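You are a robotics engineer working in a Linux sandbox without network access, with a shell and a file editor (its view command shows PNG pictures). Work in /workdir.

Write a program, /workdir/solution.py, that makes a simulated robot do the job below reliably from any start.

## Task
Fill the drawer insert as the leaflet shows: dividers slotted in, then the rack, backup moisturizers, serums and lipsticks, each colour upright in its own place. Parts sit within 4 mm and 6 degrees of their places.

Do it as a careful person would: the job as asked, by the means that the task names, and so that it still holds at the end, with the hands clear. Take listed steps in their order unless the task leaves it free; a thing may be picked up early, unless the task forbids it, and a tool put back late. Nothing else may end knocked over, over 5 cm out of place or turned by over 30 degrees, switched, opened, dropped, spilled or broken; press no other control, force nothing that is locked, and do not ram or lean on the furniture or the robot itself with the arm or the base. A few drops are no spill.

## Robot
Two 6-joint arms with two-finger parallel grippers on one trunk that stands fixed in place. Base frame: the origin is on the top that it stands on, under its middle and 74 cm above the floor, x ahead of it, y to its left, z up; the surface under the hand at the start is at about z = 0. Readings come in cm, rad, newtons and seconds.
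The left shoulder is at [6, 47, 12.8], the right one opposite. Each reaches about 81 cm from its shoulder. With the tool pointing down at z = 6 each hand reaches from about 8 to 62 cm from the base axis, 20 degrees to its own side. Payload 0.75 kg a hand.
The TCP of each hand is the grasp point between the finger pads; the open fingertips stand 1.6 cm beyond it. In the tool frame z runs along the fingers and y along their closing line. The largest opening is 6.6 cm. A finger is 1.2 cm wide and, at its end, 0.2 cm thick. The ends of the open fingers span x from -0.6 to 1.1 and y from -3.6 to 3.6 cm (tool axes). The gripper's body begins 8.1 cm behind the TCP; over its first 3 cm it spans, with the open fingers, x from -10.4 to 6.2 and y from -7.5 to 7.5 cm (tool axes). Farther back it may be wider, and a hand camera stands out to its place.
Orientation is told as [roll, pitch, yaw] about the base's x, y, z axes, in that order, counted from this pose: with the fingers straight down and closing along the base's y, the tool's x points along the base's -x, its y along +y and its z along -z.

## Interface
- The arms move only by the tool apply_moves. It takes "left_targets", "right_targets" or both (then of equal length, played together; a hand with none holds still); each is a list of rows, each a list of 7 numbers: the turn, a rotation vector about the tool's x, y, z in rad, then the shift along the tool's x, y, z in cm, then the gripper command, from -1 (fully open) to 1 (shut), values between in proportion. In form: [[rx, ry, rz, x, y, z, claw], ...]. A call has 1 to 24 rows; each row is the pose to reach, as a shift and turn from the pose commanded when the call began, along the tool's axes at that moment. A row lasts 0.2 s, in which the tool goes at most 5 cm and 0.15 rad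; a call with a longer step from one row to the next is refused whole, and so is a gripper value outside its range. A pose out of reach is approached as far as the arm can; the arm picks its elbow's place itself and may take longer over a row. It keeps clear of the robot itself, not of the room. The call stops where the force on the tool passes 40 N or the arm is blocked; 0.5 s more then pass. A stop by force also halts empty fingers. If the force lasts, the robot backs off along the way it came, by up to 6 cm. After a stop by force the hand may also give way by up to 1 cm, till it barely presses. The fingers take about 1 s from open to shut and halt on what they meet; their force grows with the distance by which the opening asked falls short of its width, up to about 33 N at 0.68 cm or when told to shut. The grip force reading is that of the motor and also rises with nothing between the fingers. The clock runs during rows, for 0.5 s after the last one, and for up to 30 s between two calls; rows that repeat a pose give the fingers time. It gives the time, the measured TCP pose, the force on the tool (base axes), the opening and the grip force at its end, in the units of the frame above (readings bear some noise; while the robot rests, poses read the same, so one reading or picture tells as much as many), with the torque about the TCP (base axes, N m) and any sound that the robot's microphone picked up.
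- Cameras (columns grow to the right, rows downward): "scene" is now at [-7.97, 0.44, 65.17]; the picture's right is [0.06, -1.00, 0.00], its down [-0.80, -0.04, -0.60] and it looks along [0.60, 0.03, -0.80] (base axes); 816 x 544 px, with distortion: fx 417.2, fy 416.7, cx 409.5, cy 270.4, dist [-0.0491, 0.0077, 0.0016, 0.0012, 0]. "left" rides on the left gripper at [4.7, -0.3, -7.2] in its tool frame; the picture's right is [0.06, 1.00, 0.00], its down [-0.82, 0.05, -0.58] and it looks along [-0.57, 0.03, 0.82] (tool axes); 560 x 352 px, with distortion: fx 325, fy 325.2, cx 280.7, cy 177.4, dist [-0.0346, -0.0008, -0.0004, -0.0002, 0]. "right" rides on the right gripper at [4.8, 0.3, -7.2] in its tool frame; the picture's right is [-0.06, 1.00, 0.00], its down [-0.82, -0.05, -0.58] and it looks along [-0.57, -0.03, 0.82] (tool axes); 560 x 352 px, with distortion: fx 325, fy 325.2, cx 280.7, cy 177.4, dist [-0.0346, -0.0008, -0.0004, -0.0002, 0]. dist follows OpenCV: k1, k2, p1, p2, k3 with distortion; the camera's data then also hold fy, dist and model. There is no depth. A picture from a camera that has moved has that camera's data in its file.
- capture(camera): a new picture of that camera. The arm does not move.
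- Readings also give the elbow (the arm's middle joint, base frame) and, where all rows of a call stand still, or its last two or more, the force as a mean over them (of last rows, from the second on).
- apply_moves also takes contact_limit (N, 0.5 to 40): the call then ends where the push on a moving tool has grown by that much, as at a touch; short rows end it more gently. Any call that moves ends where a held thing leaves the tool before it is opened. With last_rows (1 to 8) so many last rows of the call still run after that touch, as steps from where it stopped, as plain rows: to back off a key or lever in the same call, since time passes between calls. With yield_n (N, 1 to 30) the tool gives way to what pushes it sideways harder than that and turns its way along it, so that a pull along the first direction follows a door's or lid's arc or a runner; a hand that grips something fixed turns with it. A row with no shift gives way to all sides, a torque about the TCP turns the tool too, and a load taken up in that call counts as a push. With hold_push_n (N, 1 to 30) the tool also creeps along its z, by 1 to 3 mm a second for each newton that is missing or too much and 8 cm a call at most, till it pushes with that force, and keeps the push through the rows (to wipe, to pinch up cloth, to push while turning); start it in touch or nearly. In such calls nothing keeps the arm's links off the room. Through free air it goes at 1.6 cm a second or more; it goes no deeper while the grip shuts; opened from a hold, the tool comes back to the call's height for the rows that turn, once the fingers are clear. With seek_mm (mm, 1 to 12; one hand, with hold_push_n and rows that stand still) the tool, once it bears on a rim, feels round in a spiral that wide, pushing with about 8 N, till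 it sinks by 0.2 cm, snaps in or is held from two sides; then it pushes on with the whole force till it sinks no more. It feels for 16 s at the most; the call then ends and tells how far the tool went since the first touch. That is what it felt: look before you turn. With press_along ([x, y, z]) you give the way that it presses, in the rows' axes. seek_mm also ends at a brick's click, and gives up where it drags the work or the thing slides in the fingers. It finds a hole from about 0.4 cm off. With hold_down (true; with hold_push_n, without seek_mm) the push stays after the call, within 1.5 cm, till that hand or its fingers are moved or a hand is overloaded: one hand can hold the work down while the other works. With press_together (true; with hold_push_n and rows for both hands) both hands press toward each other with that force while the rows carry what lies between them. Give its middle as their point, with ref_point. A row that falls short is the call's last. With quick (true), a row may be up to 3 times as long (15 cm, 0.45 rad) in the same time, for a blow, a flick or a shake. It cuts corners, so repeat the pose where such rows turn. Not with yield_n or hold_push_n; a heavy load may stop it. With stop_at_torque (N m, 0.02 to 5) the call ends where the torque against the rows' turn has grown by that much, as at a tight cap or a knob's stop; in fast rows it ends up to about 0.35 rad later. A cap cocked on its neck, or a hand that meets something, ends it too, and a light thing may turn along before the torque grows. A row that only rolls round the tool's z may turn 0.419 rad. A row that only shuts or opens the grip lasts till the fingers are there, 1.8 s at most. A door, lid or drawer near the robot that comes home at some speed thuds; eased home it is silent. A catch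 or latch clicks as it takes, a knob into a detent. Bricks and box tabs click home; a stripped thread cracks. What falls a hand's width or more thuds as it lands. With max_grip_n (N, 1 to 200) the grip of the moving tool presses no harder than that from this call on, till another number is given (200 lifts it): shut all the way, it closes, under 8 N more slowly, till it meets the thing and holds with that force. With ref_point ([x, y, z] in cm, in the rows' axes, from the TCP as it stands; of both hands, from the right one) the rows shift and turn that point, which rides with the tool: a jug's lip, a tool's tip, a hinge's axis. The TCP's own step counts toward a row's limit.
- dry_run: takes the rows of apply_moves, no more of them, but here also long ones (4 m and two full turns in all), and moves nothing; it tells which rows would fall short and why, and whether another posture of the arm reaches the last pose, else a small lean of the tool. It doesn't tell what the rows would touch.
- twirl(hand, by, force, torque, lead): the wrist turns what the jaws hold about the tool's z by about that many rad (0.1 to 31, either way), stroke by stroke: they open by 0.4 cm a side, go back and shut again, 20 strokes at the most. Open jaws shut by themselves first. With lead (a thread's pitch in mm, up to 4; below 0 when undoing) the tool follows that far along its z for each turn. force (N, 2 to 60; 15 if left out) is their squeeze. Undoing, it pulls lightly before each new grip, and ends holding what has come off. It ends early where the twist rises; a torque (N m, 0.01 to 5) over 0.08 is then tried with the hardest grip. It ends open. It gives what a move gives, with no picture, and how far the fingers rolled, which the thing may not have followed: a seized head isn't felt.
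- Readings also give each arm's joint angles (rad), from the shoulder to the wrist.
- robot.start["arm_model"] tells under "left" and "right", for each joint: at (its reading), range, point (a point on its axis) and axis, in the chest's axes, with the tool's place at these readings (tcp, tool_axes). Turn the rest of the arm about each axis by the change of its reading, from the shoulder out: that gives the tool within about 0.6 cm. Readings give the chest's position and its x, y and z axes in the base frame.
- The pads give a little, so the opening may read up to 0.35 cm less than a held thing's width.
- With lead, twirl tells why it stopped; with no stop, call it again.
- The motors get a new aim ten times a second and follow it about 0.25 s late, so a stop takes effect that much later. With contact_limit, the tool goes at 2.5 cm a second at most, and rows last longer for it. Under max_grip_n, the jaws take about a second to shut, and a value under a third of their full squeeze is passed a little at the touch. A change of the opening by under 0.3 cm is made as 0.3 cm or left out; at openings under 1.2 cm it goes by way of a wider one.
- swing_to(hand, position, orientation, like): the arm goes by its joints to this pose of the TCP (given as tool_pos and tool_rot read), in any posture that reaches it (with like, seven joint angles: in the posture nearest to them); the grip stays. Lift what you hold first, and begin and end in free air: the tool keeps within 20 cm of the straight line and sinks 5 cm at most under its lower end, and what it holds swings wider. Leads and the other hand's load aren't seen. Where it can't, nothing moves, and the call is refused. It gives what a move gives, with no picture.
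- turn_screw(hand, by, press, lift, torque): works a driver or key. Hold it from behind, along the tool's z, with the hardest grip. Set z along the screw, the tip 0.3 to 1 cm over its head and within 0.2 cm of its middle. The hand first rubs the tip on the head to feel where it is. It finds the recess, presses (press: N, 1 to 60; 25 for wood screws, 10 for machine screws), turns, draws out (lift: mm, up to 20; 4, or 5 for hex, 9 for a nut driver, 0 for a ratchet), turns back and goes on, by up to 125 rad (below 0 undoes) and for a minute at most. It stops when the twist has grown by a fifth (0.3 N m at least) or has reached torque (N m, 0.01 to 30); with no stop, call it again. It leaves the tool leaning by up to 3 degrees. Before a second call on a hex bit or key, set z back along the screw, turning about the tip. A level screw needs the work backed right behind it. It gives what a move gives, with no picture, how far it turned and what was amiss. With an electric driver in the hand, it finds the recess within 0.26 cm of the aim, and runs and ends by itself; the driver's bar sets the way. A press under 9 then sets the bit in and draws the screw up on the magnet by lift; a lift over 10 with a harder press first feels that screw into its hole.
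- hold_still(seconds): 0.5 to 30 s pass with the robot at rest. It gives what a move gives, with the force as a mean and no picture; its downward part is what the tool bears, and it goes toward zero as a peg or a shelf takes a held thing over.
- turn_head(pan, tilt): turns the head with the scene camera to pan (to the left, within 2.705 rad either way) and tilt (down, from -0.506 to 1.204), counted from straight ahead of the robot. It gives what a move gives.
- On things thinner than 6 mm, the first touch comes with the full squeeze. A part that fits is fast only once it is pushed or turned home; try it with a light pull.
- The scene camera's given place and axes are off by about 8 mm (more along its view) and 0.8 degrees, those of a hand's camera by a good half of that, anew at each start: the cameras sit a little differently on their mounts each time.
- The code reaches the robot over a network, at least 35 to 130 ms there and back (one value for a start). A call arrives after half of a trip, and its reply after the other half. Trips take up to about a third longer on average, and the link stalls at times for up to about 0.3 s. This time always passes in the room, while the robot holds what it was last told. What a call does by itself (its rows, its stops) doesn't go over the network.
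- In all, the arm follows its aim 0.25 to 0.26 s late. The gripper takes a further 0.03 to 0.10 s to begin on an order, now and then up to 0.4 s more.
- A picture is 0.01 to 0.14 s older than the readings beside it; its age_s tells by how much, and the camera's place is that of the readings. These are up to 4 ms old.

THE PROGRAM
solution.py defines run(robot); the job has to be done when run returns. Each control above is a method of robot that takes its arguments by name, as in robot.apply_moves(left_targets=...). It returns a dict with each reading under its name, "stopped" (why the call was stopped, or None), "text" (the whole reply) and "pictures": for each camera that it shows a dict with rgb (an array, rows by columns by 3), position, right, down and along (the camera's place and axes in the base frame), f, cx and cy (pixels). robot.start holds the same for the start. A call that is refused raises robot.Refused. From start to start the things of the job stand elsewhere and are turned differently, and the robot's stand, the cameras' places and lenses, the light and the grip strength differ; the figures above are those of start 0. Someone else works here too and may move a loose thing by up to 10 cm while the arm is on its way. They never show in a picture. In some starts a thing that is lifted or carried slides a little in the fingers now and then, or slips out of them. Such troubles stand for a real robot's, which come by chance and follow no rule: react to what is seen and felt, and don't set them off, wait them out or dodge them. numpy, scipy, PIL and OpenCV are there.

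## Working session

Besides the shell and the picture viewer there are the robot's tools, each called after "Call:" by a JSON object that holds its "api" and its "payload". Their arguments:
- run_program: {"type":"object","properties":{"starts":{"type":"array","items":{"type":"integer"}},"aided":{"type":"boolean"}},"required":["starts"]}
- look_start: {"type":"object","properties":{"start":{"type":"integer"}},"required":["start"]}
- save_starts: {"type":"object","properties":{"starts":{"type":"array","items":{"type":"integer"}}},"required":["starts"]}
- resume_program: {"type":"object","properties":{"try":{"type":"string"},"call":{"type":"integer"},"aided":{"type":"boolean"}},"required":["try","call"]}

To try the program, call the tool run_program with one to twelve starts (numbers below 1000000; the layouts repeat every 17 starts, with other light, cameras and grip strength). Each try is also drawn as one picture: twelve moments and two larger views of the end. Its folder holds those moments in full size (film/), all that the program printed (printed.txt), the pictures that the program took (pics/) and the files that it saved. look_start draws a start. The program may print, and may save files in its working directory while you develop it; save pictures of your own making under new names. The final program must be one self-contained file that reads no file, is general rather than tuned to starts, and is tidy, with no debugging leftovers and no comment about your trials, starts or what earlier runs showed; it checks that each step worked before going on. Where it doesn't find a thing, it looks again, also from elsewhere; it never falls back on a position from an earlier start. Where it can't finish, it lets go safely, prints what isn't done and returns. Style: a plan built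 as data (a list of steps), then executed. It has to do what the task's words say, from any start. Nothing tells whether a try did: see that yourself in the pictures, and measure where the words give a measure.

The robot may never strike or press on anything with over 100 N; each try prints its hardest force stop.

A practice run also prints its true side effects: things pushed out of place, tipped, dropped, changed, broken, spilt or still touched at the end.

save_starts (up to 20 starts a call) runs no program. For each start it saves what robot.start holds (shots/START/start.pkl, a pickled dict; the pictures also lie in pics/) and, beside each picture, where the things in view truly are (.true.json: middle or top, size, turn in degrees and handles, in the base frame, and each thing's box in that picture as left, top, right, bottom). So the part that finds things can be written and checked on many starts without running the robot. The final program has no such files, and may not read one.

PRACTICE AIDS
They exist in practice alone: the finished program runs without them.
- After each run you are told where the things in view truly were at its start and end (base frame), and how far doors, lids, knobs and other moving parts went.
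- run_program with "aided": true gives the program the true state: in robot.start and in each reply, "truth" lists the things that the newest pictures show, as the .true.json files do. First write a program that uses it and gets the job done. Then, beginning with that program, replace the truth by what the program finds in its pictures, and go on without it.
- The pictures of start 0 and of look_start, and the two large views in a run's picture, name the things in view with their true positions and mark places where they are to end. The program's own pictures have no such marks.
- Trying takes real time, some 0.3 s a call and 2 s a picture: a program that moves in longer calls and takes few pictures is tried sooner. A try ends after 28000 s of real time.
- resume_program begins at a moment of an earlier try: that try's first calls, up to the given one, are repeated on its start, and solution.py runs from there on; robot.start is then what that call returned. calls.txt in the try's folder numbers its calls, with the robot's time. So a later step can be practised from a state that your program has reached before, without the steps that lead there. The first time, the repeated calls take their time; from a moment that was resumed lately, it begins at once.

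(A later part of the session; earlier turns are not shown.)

```bash
cd /workdir && cat src/c_beliefs.py src/d_vision.py
```

```text
# ----------------------------------------------------------------------------
# Uncertain frames: arms, cameras and things share one covariance
# ----------------------------------------------------------------------------


class Beliefs:
    def __init__(self):
        self.frames, self.cov = [], np.zeros((0, 0))

    def enrol(self, frame):
        self.frames.append(frame)
        self.cov = np.pad(self.cov, (0, 6))
        return slice(len(self.cov) - 6, len(self.cov))

    def correct(self, change):
        for frame in self.frames:
            if change[frame.slot].any():
                frame.correct(change[frame.slot])

    def observe(self, J, miss, noise):
        """Takes in that J times the change of the states is miss, give or take noise (a covariance)."""
        gain = self.cov @ J.T @ np.linalg.inv(J @ self.cov @ J.T + noise)
        self.cov = self.cov - gain @ J @ self.cov
        self.cov = (self.cov + self.cov.T) / 2
        self.correct(gain @ miss)

    def save(self):
        return self.cov.copy(), [(frame.parent, frame.local) for frame in self.frames]

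    def restore(self, saved):
        self.cov = saved[0].copy()
        for frame, (parent, local) in zip(self.frames, saved[1]):
            frame.parent, frame.local = parent, local

    def doubt(self, frame, base=None):
        """The covariance of a frame's pose, in the base axes, as seen from another frame."""
        J = frame.jacobian()
        if base is not None:
            J = J - lever(frame.T[:3, 3] - base.T[:3, 3]) @ base.jacobian()
        return J @ self.cov @ J.T


class Frame:
    """A pose relative to a parent frame. Its state is a nudge in the parent's axes."""

    def __init__(self, beliefs, parent=None, local=None, doubt=None, shape=None):
        self.beliefs, self.parent, self.shape = beliefs, parent, shape
        self.local = pose() if local is None else local
        self.slot = beliefs.enrol(self)
        if doubt is not None:
            self.loosen(doubt)

    @property
    def T(self):
        return self.local if self.parent is None else self.parent.T @ self.local

    def correct(self, change):
        self.local = nudged(self.local, change)

    def _inherited(self, parent):
        if parent is None:
            return np.zeros((6, len(self.beliefs.cov))), np.eye(6)
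        T = parent.T
        return lever(self.T[:3, 3] - T[:3, 3]) @ parent.jacobian(), np.kron(np.eye(2), T[:3, :3])

    def jacobian(self):
        """How the frame is nudged in the base axes by the states of all frames."""
        J, axes = self._inherited(self.parent)
        J[:, self.slot] += axes
        return J

    def loosen(self, doubt):
        self.beliefs.cov[self.slot, self.slot] += doubt

    def fade(self, kept, doubt):
        """Keeps only a share of what is known, and draws the rest anew from doubt."""
        cov = self.beliefs.cov
        cov[self.slot] *= kept
        cov[:, self.slot] *= kept
        self.loosen((1 - kept ** 2) * doubt)

    def reset(self, local, doubt, parent=None):
        self.parent, self.local = parent, local
        self.fade(0.0, doubt)

    def unpin(self, guess, doubt):
        """Takes back a guess of the place on the table. It came from the cameras, so it says nothing about them."""
        self.beliefs.observe(self.jacobian()[:2], (guess - self.T)[:2, 3], -1.03 * doubt[:2, :2])

    def attach(self, parent):
        """From now on the frame rides with this parent, or rests if there is none."""
        inherited, axes = self._inherited(parent)
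        change = np.eye(len(self.beliefs.cov))
        change[self.slot] = axes.T @ (self.jacobian() - inherited)
        self.beliefs.cov = change @ self.beliefs.cov @ change.T
        self.local, self.parent = squared(self.T if parent is None else inverse(parent.T) @ self.T), parent


# ----------------------------------------------------------------------------
# Pictures, and fitting the models' edges to them
# ----------------------------------------------------------------------------


def told_pose(picture):
    return squared(pose(picture['position'], np.array([picture[k] for k in ('right', 'down', 'along')], float).T))


class View:
    """A picture, the frame from which it was taken, and how the arms stood then."""

    def __init__(self, picture, frame, camera=None, postures=None):
        self.frame, self.camera, self.postures = frame, camera, postures
        self.rgb = np.asarray(picture['rgb'], np.float32)
        self.smooth = cv2.GaussianBlur(self.rgb, (0, 0), 0.6)
        self.size = np.array(self.rgb.shape[1::-1])
        self.focal = np.array([picture['f'], picture.get('fy', picture['f'])], float)
        self.centre = np.array([picture['cx'], picture['cy']], float)
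        self.dist = np.array(picture.get('dist', np.zeros(5)), float)

    @property
    def T(self):
        return self.frame.T

    def _bend(self, xy):
        k1, k2, p1, p2, k3 = self.dist
        x, y = xy[..., 0], xy[..., 1]
        r2 = np.minimum(x * x + y * y, 3.0)
        k = 1 + r2 * (k1 + r2 * (k2 + r2 * k3))
        return np.stack([x * k + 2 * p1 * x * y + p2 * (r2 + 2 * x * x),
                         y * k + p1 * (r2 + 2 * y * y) + 2 * p2 * x * y], -1)

    def project(self, points):
        """Pixels and depths of points of the base frame."""
        c = apply(inverse(self.T), points)
        z = c[..., 2]
        return self._bend(c[..., :2] / np.maximum(z, 0.3)[..., None]) * self.focal + self.centre, z

    def rays(self, pixels):
        want = (np.asarray(pixels, float) - self.centre) / self.focal
        xy = want.copy()
        for _ in range(6):
            xy += want - self._bend(xy)
        return unit(np.concatenate([xy, np.ones_like(xy[..., :1])], -1)) @ self.T[:3, :3].T

    def shows(self, pixels, depth, margin=3):
        return (depth > 1) & np.all((pixels > margin) & (pixels < self.size - 1 - margin), -1)

    def sample(self, pixels, image=None):
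        image = self.smooth if image is None else image
        flat = np.asarray(pixels, np.float32).reshape(-1, 2)
        count = len(flat)
        flat = np.concatenate([flat, np.zeros((512 - count % 512, 2), np.float32)]).reshape(-1, 512, 2)
        out = cv2.remap(image, flat, None, cv2.INTER_LINEAR, borderMode=cv2.BORDER_REPLICATE)
        return out.reshape((-1,) + image.shape[2:])[:count].reshape(np.shape(pixels)[:-1] + image.shape[2:])


# Hollow edges, the holes' bevelled rims and edges in glare are less sharply placed than others.
SOFT_TRUST, GLARE = 0.5, 238
# How far the tones may be off where the picture is overexposed.
GLARE_SPREAD = np.array([0.3, 0.15, 0.1])
# How much thicker or thinner a thing may look than its model: in pixels, and in cm.
SWELL = (0.3, 0.012)
# Points of one thing err together, so all of them tell no more than this many independent ones.
POINTS_WORTH = 120


class Edges:
    """Points on the visible edges of a thing, each with the steps in the picture that may be it."""

    CHOICES = 4

    def __init__(self, view, thing, scene, step=5.0):
        self.view, self.thing = view, thing
        eye = view.T[:3, 3]
        points, tangents = thing.shape.outline(apply(inverse(thing.T), eye))
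        pixels, depth = view.project(apply(thing.T, points))
        along = view.project(apply(thing.T, points + tangents))[0] - pixels
        length = np.linalg.norm(along, axis=1)
        keep = view.shows(pixels, depth) & (length > 0.25 * np.linalg.norm(tangents, axis=1) * view.focal[0] / np.maximum(depth, 1))
        keep &= np.diff(np.floor(np.cumsum(np.where(keep, np.minimum(length / step, 1), 0))), prepend=0) > 0
        index = np.flatnonzero(keep)
        pixels, across = pixels[index], unit(along[index]) @ [[0, 1.0], [-1.0, 0]]
        to_point = apply(thing.T, points[index]) - eye
        reach = np.linalg.norm(to_point, axis=1)
        rays = np.concatenate([unit(to_point), view.rays(pixels - 1.3 * across), view.rays(pixels + 1.3 * across)])
        t, material, normal, owner = (np.split(x, 3) for x in cast(scene, eye, rays))
        differs = (material[1] != material[2]) | (np.sum(normal[1] * normal[2], 1) < 0.7)
        drop = np.minimum(t[1], 500) - np.minimum(t[2], 500)
        drop = np.sign(drop) * (np.abs(drop) > 1.0 + 0.02 * reach)
        keep = (t[0] > reach - 0.06) & (differs | (drop != 0))
        tone = [TONES[material[k]] + np.outer(SIDE_SHADE * (np.maximum(normal[k][:, 2], 0) - 1), [1, 0, 0]) for k in (1, 2)]
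        self.index, self.across = index[keep], across[keep]
        self.points = points[self.index]
        self.sides = np.stack([material[1], material[2]], 1)[keep]
        self.change = (tone[1] - tone[0] + np.outer(drop * DROP_SHADE, [1, 0, 0]))[keep]
        self.leeway = (TONE_SPREADS[material[1]] ** 2 + TONE_SPREADS[material[2]] ** 2)[keep]
        self.trust = np.where((t[1] + t[2] < 2 * reach)[keep] | np.any(self.sides == MATERIAL['hole'], 1), SOFT_TRUST, 1.0)
        self.leeway[:, 0] += 0.03 * (np.sum((normal[1] - normal[2]) ** 2, 1) + np.abs(drop))[keep]
        own = np.array([placed.shape is thing.shape for placed in scene] + [False], float)
        self.swell = ((own[owner[1]] - own[owner[2]]) * np.hypot(SWELL[0], SWELL[1] * view.focal[0] / reach))[keep]

    def __len__(self):
        return len(self.points)

    @property
    def worth(self):
        return POINTS_WORTH / (POINTS_WORTH + len(self))

    def search(self, reach):
        """Finds the steps within reach pixels and how much each looks like the expected one."""
        view = self.view
        pixels = view.project(apply(self.thing.T, self.points))[0]
        s = np.arange(-reach - 3, reach + 3.1, 0.5)
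        line = pixels[:, None] + s[:, None] * self.across[:, None]
        along = (self.across @ [[0, 1.0], [-1.0, 0]])[:, None]
        profile = sum(view.sample(line + k * along) for k in (-2, -1, 0, 1, 2)) / 5
        slope = np.linalg.norm(profile[:, 7:-5] - profile[:, 5:-7], axis=2)
        self.trust[profile[:, np.abs(s) <= 3].mean(2).max(1) > GLARE] = SOFT_TRUST
        tone = tones(profile)
        change = tone[:, 12:] - tone[:, :-12]
        change[..., 0] = tone[:, 10:-2, 0] - tone[:, 2:-10, 0]
        glare = np.clip((profile.max(2, keepdims=True) - GLARE) / 12, 0, 1)
        leeway = self.leeway[:, None] + (0.25 * self.change[:, None]) ** 2 + (np.maximum(glare[:, 12:], glare[:, :-12]) * GLARE_SPREAD) ** 2
        miss = np.sum((change - self.change[:, None]) ** 2 / leeway, 2)
        strength = np.sum((change / TONE_NOISE) ** 2, 2)
        rival = cv2.dilate(slope, np.ones((1, 13), np.uint8))
        crisp = slope - 0.5 * cv2.blur(slope, (13, 1))
        crisp = np.maximum(crisp, 0) ** 2
        weight = (1 + miss / 6) ** -3 * strength / (strength + 9) * crisp / (crisp + 6 + (0.2 * rival) ** 2)
        before, at, after = slope[:, :-2], slope[:, 1:-1], slope[:, 2:]
        peak = (at > before) & (at >= after) & view.shows(line[:, 7:-7], 9.0, 1)
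        weight = np.where(peak, weight[:, 1:-1], 0)
        place = s[7:-7] + 0.25 * np.clip((before - after) / np.minimum(before - 2 * at + after, -1e-6), -1, 1)
        best = np.argsort(-weight, 1)[:, :self.CHOICES + reach // 8]
        self.weight = np.take_along_axis(weight, best, 1)
        self.found = np.take_along_axis(place, best, 1) + np.sum(pixels * self.across, 1)[:, None]

    def misses(self):
        """The distances from the points to the steps found."""
        pixels = self.view.project(apply(self.thing.T, self.points))[0]
        return (self.found - np.sum(pixels * self.across, 1)[:, None]) * self.trust[:, None]

    def slopes(self):
        """How far the points move across their edges with a nudge of the thing, and of the camera."""
        T = self.thing.T
        world = apply(T, self.points)
        pixels = self.view.project(world + np.r_[np.zeros((1, 3)), np.eye(3) * 0.01][:, None])[0]
        level = np.sum(pixels * self.across, 2)
        grad = (level[1:] - level[0]).T / 0.01 * self.trust[:, None]
        return np.c_[grad, np.cross(world - T[:3, 3], grad)], -np.c_[grad, np.cross(world - self.view.T[:3, 3], grad)]

    def support(self, width=1.0):
        """For each point, how well the picture bears it out (0 to 1)."""
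        near = np.exp(-0.5 * (self.misses() / width) ** 2)
        return np.max(np.minimum(self.weight * 4, 1) * near, 1)


EDGE_NOISE = 0.9
OUTLIER = 0.02


class Steps:
    """The steps found near all edge points, as a linear problem in unknowns of unit variance."""

    def __init__(self, miss, weight, worth, J, mean):
        self.miss, self.weight, self.worth, self.J, self.mean = miss, weight, worth, J, mean

    def settle(self, x, width):
        """Robust least squares in which each point leans on the steps near it."""
        for w in np.r_[np.geomspace(width, 0.8, 7), 0.7, 0.7]:
            r = self.miss - (self.J @ x)[:, None]
            p = self.weight * np.exp(-0.5 * (r / w) ** 2)
            p *= self.worth[:, None] / (p.sum(1, keepdims=True) + OUTLIER)
            noise = max(w, EDGE_NOISE) ** 2
            H = (self.J * p.sum(1)[:, None]).T @ self.J / noise + np.eye(len(x))
            x = x + np.linalg.solve(H, self.J.T @ np.sum(p * r, 1) / noise + self.mean - x)
        return x, H

    def merits(self, tries, width, skip=1):
        r = self.miss[::skip, :, None] - (self.J[::skip] @ tries.T)[:, None]
        p = np.sum(self.weight[::skip, :, None] * np.exp(-0.5 * (r / width) ** 2), 1)
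        return 0.5 * skip * self.worth[::skip] @ np.log1p(p / OUTLIER) - 0.5 * np.sum((tries - self.mean) ** 2, 1)

    def solve(self, doubt, share, random):
        """The best of many starts, for points that may be off by doubt pixels."""
        size = len(self.mean)
        starts, width = [np.zeros(size)], float(np.clip(doubt, 1.2, 3.0))
        if doubt <= 1.2:
            return self.settle(starts[0], width)
        tries = random.normal(size=(int(min(1500, 60 * doubt)), size)) * share
        width = max(1.5, 0.3 * doubt)
        order = np.argsort(-self.merits(tries, width, max(1, len(self.J) // 300)))
        starts += list(tries[order[:int(min(12, 3 + doubt))]])
        results = []
        for _ in range(3):
            results += [self.settle(x, width) for x in starts]
            x, H = results[int(np.argmax(self.merits(np.array([r[0] for r in results]), 0.8)))]
            results, width = [(x, H)], min(width, 2.0)
            loose = np.eye(size) + (H - np.eye(size)) * min(0.1, 0.6 / self.worth.sum())
            starts = x + random.normal(size=(8, size)) @ np.linalg.cholesky(np.linalg.inv(loose)).T
        return x, H


class Fit:
    """Corrects the beliefs so that the edges of things lie on the edges in pictures.

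    pairs lists (view, thing) to match; scene(view) gives the placed shapes that may hide them.
    With a seed, the fit begins at a pose drawn from the beliefs and not at the likeliest one."""

    def __init__(self, beliefs, pairs, scene, rounds=3, seed=0, step=5.0):
        frames = list(dict.fromkeys(f for view, thing in pairs for f in (view.frame, thing)))
        used = np.flatnonzero(np.any([f.jacobian() for f in frames], (0, 1)))
        values, vectors = np.linalg.eigh(beliefs.cov[np.ix_(used, used)])
        values, vectors = values[values > 1e-11], vectors[:, values > 1e-11]
        to_states = beliefs.cov[:, used] @ vectors / np.sqrt(values)
        random, size = np.random.default_rng(seed), len(values)
        self.moved, H = random.normal(size=size) * (seed > 0), np.eye(size)
        beliefs.correct(to_states @ self.moved)
        for turn in range(rounds):
            shapes = {view: scene(view) for view in dict(pairs)}
            self.nudges = {f: f.jacobian() @ to_states for f in frames}
            self.edges = [e for e in (Edges(view, thing, shapes[view], step) for view, thing in pairs) if len(e)]
            if not self.edges:
                break
            doubts = [np.sqrt(np.percentile(np.sum(self._slopes(e) ** 2, 1), 80)) * 0.3 ** turn for e in self.edges]
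            for e, doubt in zip(self.edges, doubts):
                e.search(int(np.clip(3 * doubt + 3, 4, 70)))
            x, H = self.steps().solve(max(doubts), 0.4 ** turn, random)
            self.moved += x[:size]
            beliefs.correct(to_states @ x[:size])
            for e, swelling in zip(self.edges, x[size:]):
                e.found -= swelling * e.swell[:, None]
        beliefs.cov -= to_states @ (np.eye(size) - np.linalg.inv(H)[:size, :size]) @ to_states.T

    def _slopes(self, edges):
        by_thing, by_camera = edges.slopes()
        return by_thing @ self.nudges[edges.thing] + by_camera @ self.nudges[edges.view.frame]

    def steps(self):
        most = max(e.weight.shape[1] for e in self.edges)

        def stack(rows):
            return np.concatenate([np.pad(r, ((0, 0), (0, most - r.shape[1]))) for r in rows])

        worth = np.concatenate([np.full(len(e), e.worth) for e in self.edges])
        J = np.c_[np.concatenate([self._slopes(e) for e in self.edges]), block_diag(*[e.swell * e.trust for e in self.edges]).T]
        return Steps(stack(e.misses() for e in self.edges), stack(e.weight for e in self.edges), worth,
                     J, np.pad(-self.moved, (0, len(self.edges))))

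    def merit(self, thing, par):
        """By how much the support of a thing's edges is above par, summed over what the points are worth."""
        return sum(e.worth * np.sum(e.support() - par) for e in self.edges if e.thing is thing)

    def support(self, thing=None, view=None):
        """How well the pictures bear out the edges (0 to 1), and how many points were looked at."""
        each = [e.support() for e in self.edges if thing in (None, e.thing) and view in (None, e.view)]
        each = np.concatenate(each + [np.zeros(0)])
        return each.sum() / max(len(each), 1), len(each)
```

```bash
cd /workdir && cat src/e_finding.py src/f_hand.py
```

```text
# ----------------------------------------------------------------------------
# Finding things by their colours and shapes
# ----------------------------------------------------------------------------

GROUNDS = (MATERIAL['table'], MATERIAL['mat'])
DEEPEST_SHADE = 0.8


class Evidence:
    """How much more the pixels of a view look like a material than like what is known to be there."""

    STEP, MOST = 2, 2.5

    def __init__(self, view, scene):
        self.view, self.eye = view, view.T[:3, 3]
        tone = tones(view.smooth[::self.STEP, ::self.STEP])
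        self.grid = tone.shape[:2]
        self.rays = view.rays(np.indices(self.grid)[::-1].reshape(2, -1).T * self.STEP)
        self.depth, self.material, _, _ = cast(scene, self.eye, self.rays)
        self.glaring = view.smooth[::self.STEP, ::self.STEP, :2].min(2).ravel() > GLARE
        self.tone = self._relit(tone.reshape(-1, 3))
        self.likeness = self._likeness(self.tone)
        self.best, self._gains = self.likeness.max(0), {}
        self.grounds = GROUNDS if MATERIAL['mat'] in self.material else GROUNDS[:1]
        self._explain()

    def _relit(self, tone):
        """Takes out the colour cast, the uneven light and the shadows, as the table and the mat show them."""
        ground = np.isin(self.material, GROUNDS + (MATERIAL['wood'],))
        miss = tone - TONES[self.material]
        some = miss[ground][::max(1, ground.sum() // 400)] if ground.any() else miss[:1]
        crowd = np.exp(-0.5 * np.sum(((some[:, None] - some) / [0.4, 0.04, 0.03]) ** 2, 2))
        light = np.average(some, 0, crowd[np.argmax(crowd.sum(1))])
        miss -= light
        bare = ground * np.exp(-0.5 * np.sum((miss / TONE_SPREADS[self.material])[:, 1:] ** 2, 1))
        level = np.zeros(len(tone))
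        for size, brighter, darker in ((31, 0.3, 0.45), (9, 0.12, 0.3)):
            rest = miss[:, 0] - level
            weight = bare * np.exp(-0.5 * (rest / np.where(rest > 0, brighter, darker)) ** 2)
            total, count = (cv2.blur(cv2.blur(np.float32(x).reshape(self.grid), (size, size)), (size, size)).ravel()
                            for x in (weight * rest, weight))
            level += total / (count + 0.05)
        return np.float32(tone - light - np.outer(level, [1, 0, 0]))

    @staticmethod
    def _likeness(tone):
        """The log density of each pixel's tones for each material."""
        shade = np.outer(~np.isin(np.arange(len(TONES)), GROUNDS), [0.4 * SIDE_SHADE, 0, 0])
        centre, scale = TONES - shade, np.hypot(TONE_SPREADS, shade)
        terms = np.float32(np.c_[np.ones_like(centre), -2 * centre, centre ** 2] / np.tile(scale, 3) ** 2)
        miss = terms @ np.c_[tone ** 2, tone, np.ones_like(tone)].T
        density = (1 + miss / 12) ** -7.5 / np.float32(np.prod(scale, 1))[:, None]
        return np.log(density + 0.3 * density[MATERIAL['unknown']] + 0.3)

    def _explain(self):
        self.known = np.full(len(self.rays), -np.inf, np.float32)
        for material in np.unique(self.material):
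            size = 9 if material in (MATERIAL['robot'], MATERIAL['unknown']) else 3
            near = cv2.dilate(np.uint8(self.material == material).reshape(self.grid), np.ones((size, size))).ravel() > 0
            like = self.likeness[list(self.grounds) if material in GROUNDS else [material]].max(0)
            if material not in GROUNDS:
                like = np.where((like > self.best - self.MOST) | (material == MATERIAL['unknown']), self.best, like)
            np.maximum(self.known, like, out=self.known, where=near)
        np.copyto(self.known, self.best, where=self.glaring & (self.material == MATERIAL['table']))
        self._gains = {}

    def add(self, placed):
        depth, material, _, _ = cast([placed], self.eye, self.rays)
        closer = depth < self.depth
        self.depth[closer], self.material[closer] = depth[closer], material[closer]
        self._explain()

    def gain(self, material):
        """Little is lost where it may be in the shade or bear a white label; nothing is gained where another fits better."""
        if material not in self._gains:
            like, miss = self.likeness[material], self.tone - TONES[material]
            shade = np.clip(-miss[:, 0], 0, DEEPEST_SHADE)
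            miss += np.outer(shade, [1, 0.4 * TONES[material, 1], 0.4 * TONES[material, 2]])
            least = np.clip(0.5 * (3 - np.sum((miss / TONE_SPREADS[material]) ** 2, 1)), -self.MOST, -0.1)
            least[self.likeness[MATERIAL['rubber']] > self.best - 1.0] = -0.1
            self._gains[material] = np.float32(np.clip(like - self.known, least, np.maximum(like - self.best + self.MOST, 0)))
        return self._gains[material]

    def _gain_at(self, materials, at):
        gain = np.zeros(at.shape, np.float32)
        for material in np.unique(materials):
            gain[..., materials == material] = self.gain(material)[at[..., materials == material]]
        return gain

    def rough(self, points, materials):
        """The mean gain at the points of each of many guesses."""
        pixels, depth = self.view.project(points)
        column, row = np.moveaxis(np.clip(np.rint(pixels / self.STEP), 0, np.array(self.grid[::-1]) - 1).astype(int), -1, 0)
        at = row * self.grid[1] + column
        seen = self.view.shows(pixels, depth, 0) & (np.linalg.norm(points - self.eye, axis=-1) < self.depth[at] + 1.0)
        return np.mean(self._gain_at(materials, at) * seen, 1)

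    def exact(self, placed):
        """The gain over the part of a shape that is in sight, and that part's area (cm2)."""
        depth, material, _, _ = cast([placed], self.eye, self.rays)
        at = np.flatnonzero(depth < self.depth + 0.3)
        area = (depth[at] * self.STEP / self.view.focal[0]) ** 2 * (self.rays[at] @ self.view.T[:3, 2]) ** 3
        return np.array([area @ self._gain_at(material[at], at), area.sum()])

    def dismiss(self, material, placed):
        """Takes away what speaks for a material around a shape that was not borne out."""
        covered = np.uint8(cast([placed], self.eye, self.rays)[0] < self.depth + 1.0).reshape(self.grid)
        gain = self.gain(material)
        np.minimum(gain, 0.0, out=gain, where=cv2.dilate(covered, np.ones((7, 7))).ravel() > 0)


class Search:
    """The poses at which a shape at rest explains the most. Guesses are rows of x, y and yaw."""

    def __init__(self, shape, kind, evidences, ground, random):
        self.shape, self.kind, self.evidences, self.ground, self.random = shape, kind, evidences, ground, random
        self.points, self.materials = shape.filling(int(np.clip(50 * shape.radius, 300, 2000)), random)
        self.main = np.bincount(self.materials).argmax()
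        self.dismiss([])

    def dismiss(self, poses):
        """Searches anew, leaving out what these poses explain."""
        for evidence, T in product(self.evidences, poses):
            evidence.dismiss(self.main, Placed(self.shape, T))
        self.poses = sorted((T for stance in self.kind.stances for T in self._best(stance)), key=lambda T: -self.score(T)[0])

    def score(self, T):
        return sum(e.exact(Placed(self.shape, T)) for e in self.evidences)

    def _spread(self, stance, guesses, points):
        """Where points of the shape lie for each guess."""
        local = (points - self.shape.middle) @ stance.R.T
        c, s = np.cos(guesses[:, 2:]), np.sin(guesses[:, 2:])
        level = self.ground(guesses[:, :2])[:, None] + stance.lift + (stance.R @ self.shape.middle)[2]
        return np.stack([guesses[:, :1] + c * local[..., 0] - s * local[..., 1],
                         guesses[:, 1:2] + s * local[..., 0] + c * local[..., 1], level + local[..., 2]], -1)

    def _seeds(self, stance, evidence, count):
        """Guesses that put some point of the shape on a pixel of its main colour; small patches get their share."""
        gain = np.maximum(cv2.blur(evidence.gain(self.main).reshape(evidence.grid), (3, 2)), 0)
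        weight = (gain ** 2 / (cv2.blur(gain, (21, 21)) + 0.3)).ravel() * np.isin(evidence.material, GROUNDS + (MATERIAL['wood'],)) + 1e-9
        rays = evidence.rays[self.random.choice(len(weight), count, p=weight / weight.sum())]
        points = self.random.choice(self.points[self.materials == self.main], count)[:, None]
        guesses = np.c_[np.zeros((count, 2)), self.random.uniform(-np.pi, np.pi, count)]
        for _ in range(2):
            at = self._spread(stance, guesses, points)[:, 0]
            reach = (at[:, 2:] - evidence.eye[2]) / np.minimum(rays[:, 2:], -0.05)
            guesses[:, :2] += (evidence.eye + reach * rays - at)[:, :2]
        return guesses

    def _merits(self, points):
        inside = np.all((points[..., :2] > WORK_AREA[0]) & (points[..., :2] < WORK_AREA[1]), (1, 2))
        return np.where(inside, sum(e.rough(points, self.materials[:points.shape[1]]) for e in self.evidences), -np.inf)

    def _rough(self, stance, guesses, count):
        return self._merits(self._spread(stance, guesses, self.points[:count]))

    def _distinct(self, stance, guesses, merits, count, apart):
        chosen, turns = [], self.kind.turns if stance is UPRIGHT else 1
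        for _ in range(count):
            best = int(np.argmax(merits))
            if chosen and merits[best] == -np.inf:
                break
            chosen.append(guesses[best])
            gap = guesses - guesses[best]
            merits = np.where((np.hypot(gap[:, 0], gap[:, 1]) < apart) & (np.abs(wrap(gap[:, 2] * turns)) < 0.6), -np.inf, merits)
        return np.array(chosen)

    def _improved(self, stance, guesses, share, count):
        """Tries random steps along the shape's own axes, and keeps the best for each guess."""
        extent = np.abs(stance.R @ (self.shape.high - self.shape.low))[:2]
        steps = self.random.normal(size=(len(guesses), 24, 3)) * share * np.r_[extent + 3, (extent.min() + 3) / self.shape.radius]
        steps *= np.eye(4, 3, dtype=bool)[np.arange(24) % 4] | (np.arange(24)[:, None] % 4 == 3)
        steps *= 0.15 ** self.random.random((len(guesses), 24, 1))
        steps[:, 0] = 0
        c, s = np.cos(guesses[:, 2:]), np.sin(guesses[:, 2:])
        along, across, turn = np.moveaxis(steps, -1, 0)
        tries = guesses[:, None] + np.stack([c * along - s * across, s * along + c * across, turn], -1)
        merits = self._rough(stance, tries.reshape(-1, 3), count).reshape(len(guesses), -1)
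        return tries[np.arange(len(guesses)), merits.argmax(1)], merits.max(1)

    def _polished(self, T):
        """Moves a pose step by step to where its true outline explains the most."""
        merit = self.score(T)[0]
        for _ in range(4):
            around = [shifted(T, (x, y, 0.0)) for x, y in product((-0.5, 0.0, 0.5), repeat=2) if x or y]
            merits = [self.score(other)[0] for other in around]
            if max(merits) <= merit:
                break
            T, merit = around[int(np.argmax(merits))], max(merits)
        return T

    def askew(self, T):
        """A pose near this one that explains more, for a shape that may lean on other things."""
        local, size = self.points[:300] - self.shape.middle, self.shape.radius
        turns = np.clip(size / np.maximum(np.abs(local).max(0)[[1, 2, 0]], np.abs(local).max(0)[[2, 0, 1]]), 0, 3) * 2.5 / size
        middles, Rs = np.tile(apply(T, self.shape.middle), (4, 1)), np.tile(T[:3, :3], (4, 1, 1))
        for share in np.geomspace(1.0, 0.08, 12):
            steps = self.random.normal(size=(len(Rs), 40, 6)) * share * np.r_[1.5, 1.5, 1.5, turns]
            steps[:, 0] = 0
            middles = (middles[:, None] + steps[..., :3]).reshape(-1, 3)
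            Rs = np.repeat(Rs, 40, 0) @ Rotation.from_rotvec(steps[..., 3:].reshape(-1, 3)).as_matrix()
            points = middles[:, None] + local @ Rs.transpose(0, 2, 1)
            sunk = np.maximum(self.ground(points[..., :2].reshape(-1, 2)).reshape(len(Rs), -1) - points[..., 2], 0).max(1)
            best = np.argsort(sunk - self._merits(points))[:4]
            middles, Rs = middles[best], Rs[best]
        return pose(middles[0], Rs[0]) @ pose(-self.shape.middle)

    def twins(self, T):
        """Poses that are easily taken for this one: turned end for end, or moved on by one hole."""
        if MATERIAL['hole'] in self.materials and T[2, 2] > 0.5:
            return [T @ pose((s * HOLE_PITCH, 0, 0)) for s in (1, -1)]
        if T[2, 2] < 0.5:
            pivot = pose(apply(T, (0, 0, self.points[self.materials == self.main, 2].max() / 2)))
            return [pivot @ pose(R=rot_z(np.pi)) @ inverse(pivot) @ T]
        return [T @ pose(R=rot_z(np.pi))] if self.kind.turns == 1 else []

    def _best(self, stance):
        few, apart = len(self.points) // 5, min(0.5 * self.shape.radius, 2.5)
        guesses = np.concatenate([self._seeds(stance, e, 2400 // len(self.evidences)) for e in self.evidences])
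        merits = self._rough(stance, guesses, few)
        for kept, count, shares in ((16, few, (0.5, 0.5, 0.4, 0.3, 0.2)), (4, len(self.points), (0.3, 0.3, 0.2, 0.2, 0.1, 0.1))):
            guesses = self._distinct(stance, guesses, merits, kept, apart)
            for share in shares:
                guesses, merits = self._improved(stance, guesses, share, count)
        guesses = self._distinct(stance, guesses, merits, 3, 0.6 * apart)
        origins = self._spread(stance, guesses, np.zeros((1, 3)))[:, 0]
        poses = [pose(p, rot_z(yaw) @ stance.R) for p, yaw in zip(origins, guesses[:, 2])]
        return poses if self.kind.turns else [self._polished(T) for T in poses]
# ----------------------------------------------------------------------------
# The robot's build
# ----------------------------------------------------------------------------

SHOULDERS = {'left': np.array([6.0, 47.0, 12.8]), 'right': np.array([6.0, -47.0, 12.8])}
UPPER_ARM, FOREARM, WRIST = np.array([5.955, 0.0, 30.0]), 30.0, 19.975
JOINT_LOW = np.array([-3.0, -1.7, 0.45, -2.95, 0.25, -3.0])
JOINT_HIGH = np.array([3.0, 1.17, 3.0, 2.95, 2.12, 3.0])
FULL_GAP = 6.6


def links(side, q):
    """The frames of the upper arm, the forearm and the tool."""
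    upper = pose(SHOULDERS[side], rot_z(q[0]) @ rot_y(q[1]))
    fore = upper @ pose(UPPER_ARM, rot_y(q[2]) @ rot_z(q[3]))
    R = rot_y(q[4]) @ rot_z(q[5])
    return upper, fore, fore @ pose(FOREARM * UP + WRIST * R[:, 2], R)


def forward(side, q):
    return links(side, q)[2]


def joint_nudges(side, q):
    """How each joint nudges the tool."""
    upper, fore, tool = links(side, q)
    wrist = apply(fore, FOREARM * UP)
    axes = np.array([UP, upper[:3, 1], upper[:3, 1], fore[:3, 2], fore[:3, 1], tool[:3, 2]])
    pivots = np.array([upper[:3, 3], upper[:3, 3], fore[:3, 3], wrist, wrist, wrist])
    return np.r_[np.cross(axes, tool[:3, 3] - pivots).T, axes.T]


def backward(side, T):
    """The joint angles for a tool pose; the arm is stretched out where it is too far."""
    w = T[:3, 3] - WRIST * T[:3, 2] - SHOULDERS[side]
    upper, crook = norm(UPPER_ARM), np.arctan2(UPPER_ARM[0], UPPER_ARM[2])
    bend = np.arccos(np.clip((w @ w - upper ** 2 - FOREARM ** 2) / (2 * upper * FOREARM), -1, 1))
    lean = np.arctan2(np.hypot(w[0], w[1]), w[2]) - np.arctan2(FOREARM * np.sin(bend), upper + FOREARM * np.cos(bend))
    M = (rot_z(heading(w)) @ rot_y(lean + bend)).T @ T[:3, :3]
    return np.array([heading(w), lean - crook, bend + crook, heading(M[:, 2]),
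                     np.arccos(np.clip(M[2, 2], -1, 1)), np.arctan2(M[2, 1], -M[2, 0])])


def leeway(q):
    """The least distance of a joint from its limit."""
    return float(np.min(np.minimum(q - JOINT_LOW, JOINT_HIGH - q)))


def read_pose(reply, side):
    roll, pitch, yaw = reply[side + '_tool_rot']
    return pose(reply[side + '_tool_pos'], rot_z(yaw) @ rot_y(pitch) @ rot_x(roll) @ TOOL_DOWN)


class Joints(Frame):
    """The end of an arm. Its state is what the joints' readings are off by; its parent is the arm's foot."""

    def __init__(self, foot, side, doubt):
        super().__init__(foot.beliefs, foot, np.zeros(6), doubt)
        self.side, self.q, self._cached = side, np.zeros(6), ((None,) * 3, None)

    def at(self, q):
        return self.parent.T @ shifted(forward(self.side, q + self.local), -SHOULDERS[self.side])

    def solve(self, T):
        return backward(self.side, shifted(inverse(self.parent.T) @ T, SHOULDERS[self.side])) - self.local

    @property
    def T(self):
        state = self.q, self.local, self.parent.local
        if any(now is not then for now, then in zip(state, self._cached[0])):
            self._cached = state, self.at(self.q)
        return self._cached[1]

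    def correct(self, change):
        self.local = self.local + change

    def jacobian(self):
        J = self._inherited(self.parent)[0]
        J[:, self.slot] = joint_nudges(self.side, self.q + self.local)
        return J


# A finger in its own frame, whose origin is the inner middle of its tip; and the rest of the hand.
TIP = pose((0.54, 0.0, 1.55), rot_y(0.037))
FINGERS = {s: Shape(block('robot', (-0.51, 0.51), (0.0, s * 0.06), (0.0, -6.4), (-2.6, 1.965), (s * 0.652, s * 3.19)))
           for s in (1, -1)}
KNUCKLES = {s: Shape(block('robot', (-2.7, 2.2), (s * 0.6, s * 3.0), (-6.0, -7.0), (-3.2, 2.7), (s * 0.7, s * 3.0)),
                     block('robot', (-3.2, 2.7), (s * 0.7, s * 3.0), (-7.0, -8.4)),
                     block('robot', (-2.5, 2.0), (s * 0.7, s * 3.0), (-8.4, -10.0))) for s in (1, -1)}
PALM = Shape(block('robot', (-3.0, 3.0), (-7.5, 7.5), (-8.1, -11.2)),
             block('robot', (-3.2, 3.2), (-3.2, 3.2), (-11.2, -23.0)),
             block('robot', (4.0, 6.2), (-1.0, 1.0), (-7.4, -9.4)),
             block('robot', (-11.8, -6.2), (-2.6, 2.6), (-9.0, -14.5)))
LIMBS = (Shape(cone('robot', (-3.0, 32.0), 3.6)), Shape(cone('robot', (-3.0, 33.0), 3.4)))
ELBOW = Shape(cone('robot', (-4.0, 12.0), 6.0))


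def finger_pose(sign, gap):
    return shifted(TIP, (0, sign * gap / 2, 0))


def arm_parts(side, q, tool, gap):
    """The placed shapes of an arm."""
    upper, fore, _ = links(side, q)
    parts = [Placed(PALM, tool), Placed(LIMBS[0], upper), Placed(LIMBS[1], fore), Placed(ELBOW, fore)]
    return parts + [Placed(shapes[s], tool @ finger_pose(s, gap)) for shapes in (FINGERS, KNUCKLES) for s in (1, -1)]


def hand_skin(gap):
    """Points all over the hand, in the tool's frame."""
    parts = [apply(finger_pose(s, gap), shapes[s].skin(spacing))
             for shapes, spacing in ((FINGERS, 0.45), (KNUCKLES, 1.0)) for s in (1, -1)]
    return np.concatenate(parts + [PALM.skin(1.2)])
```

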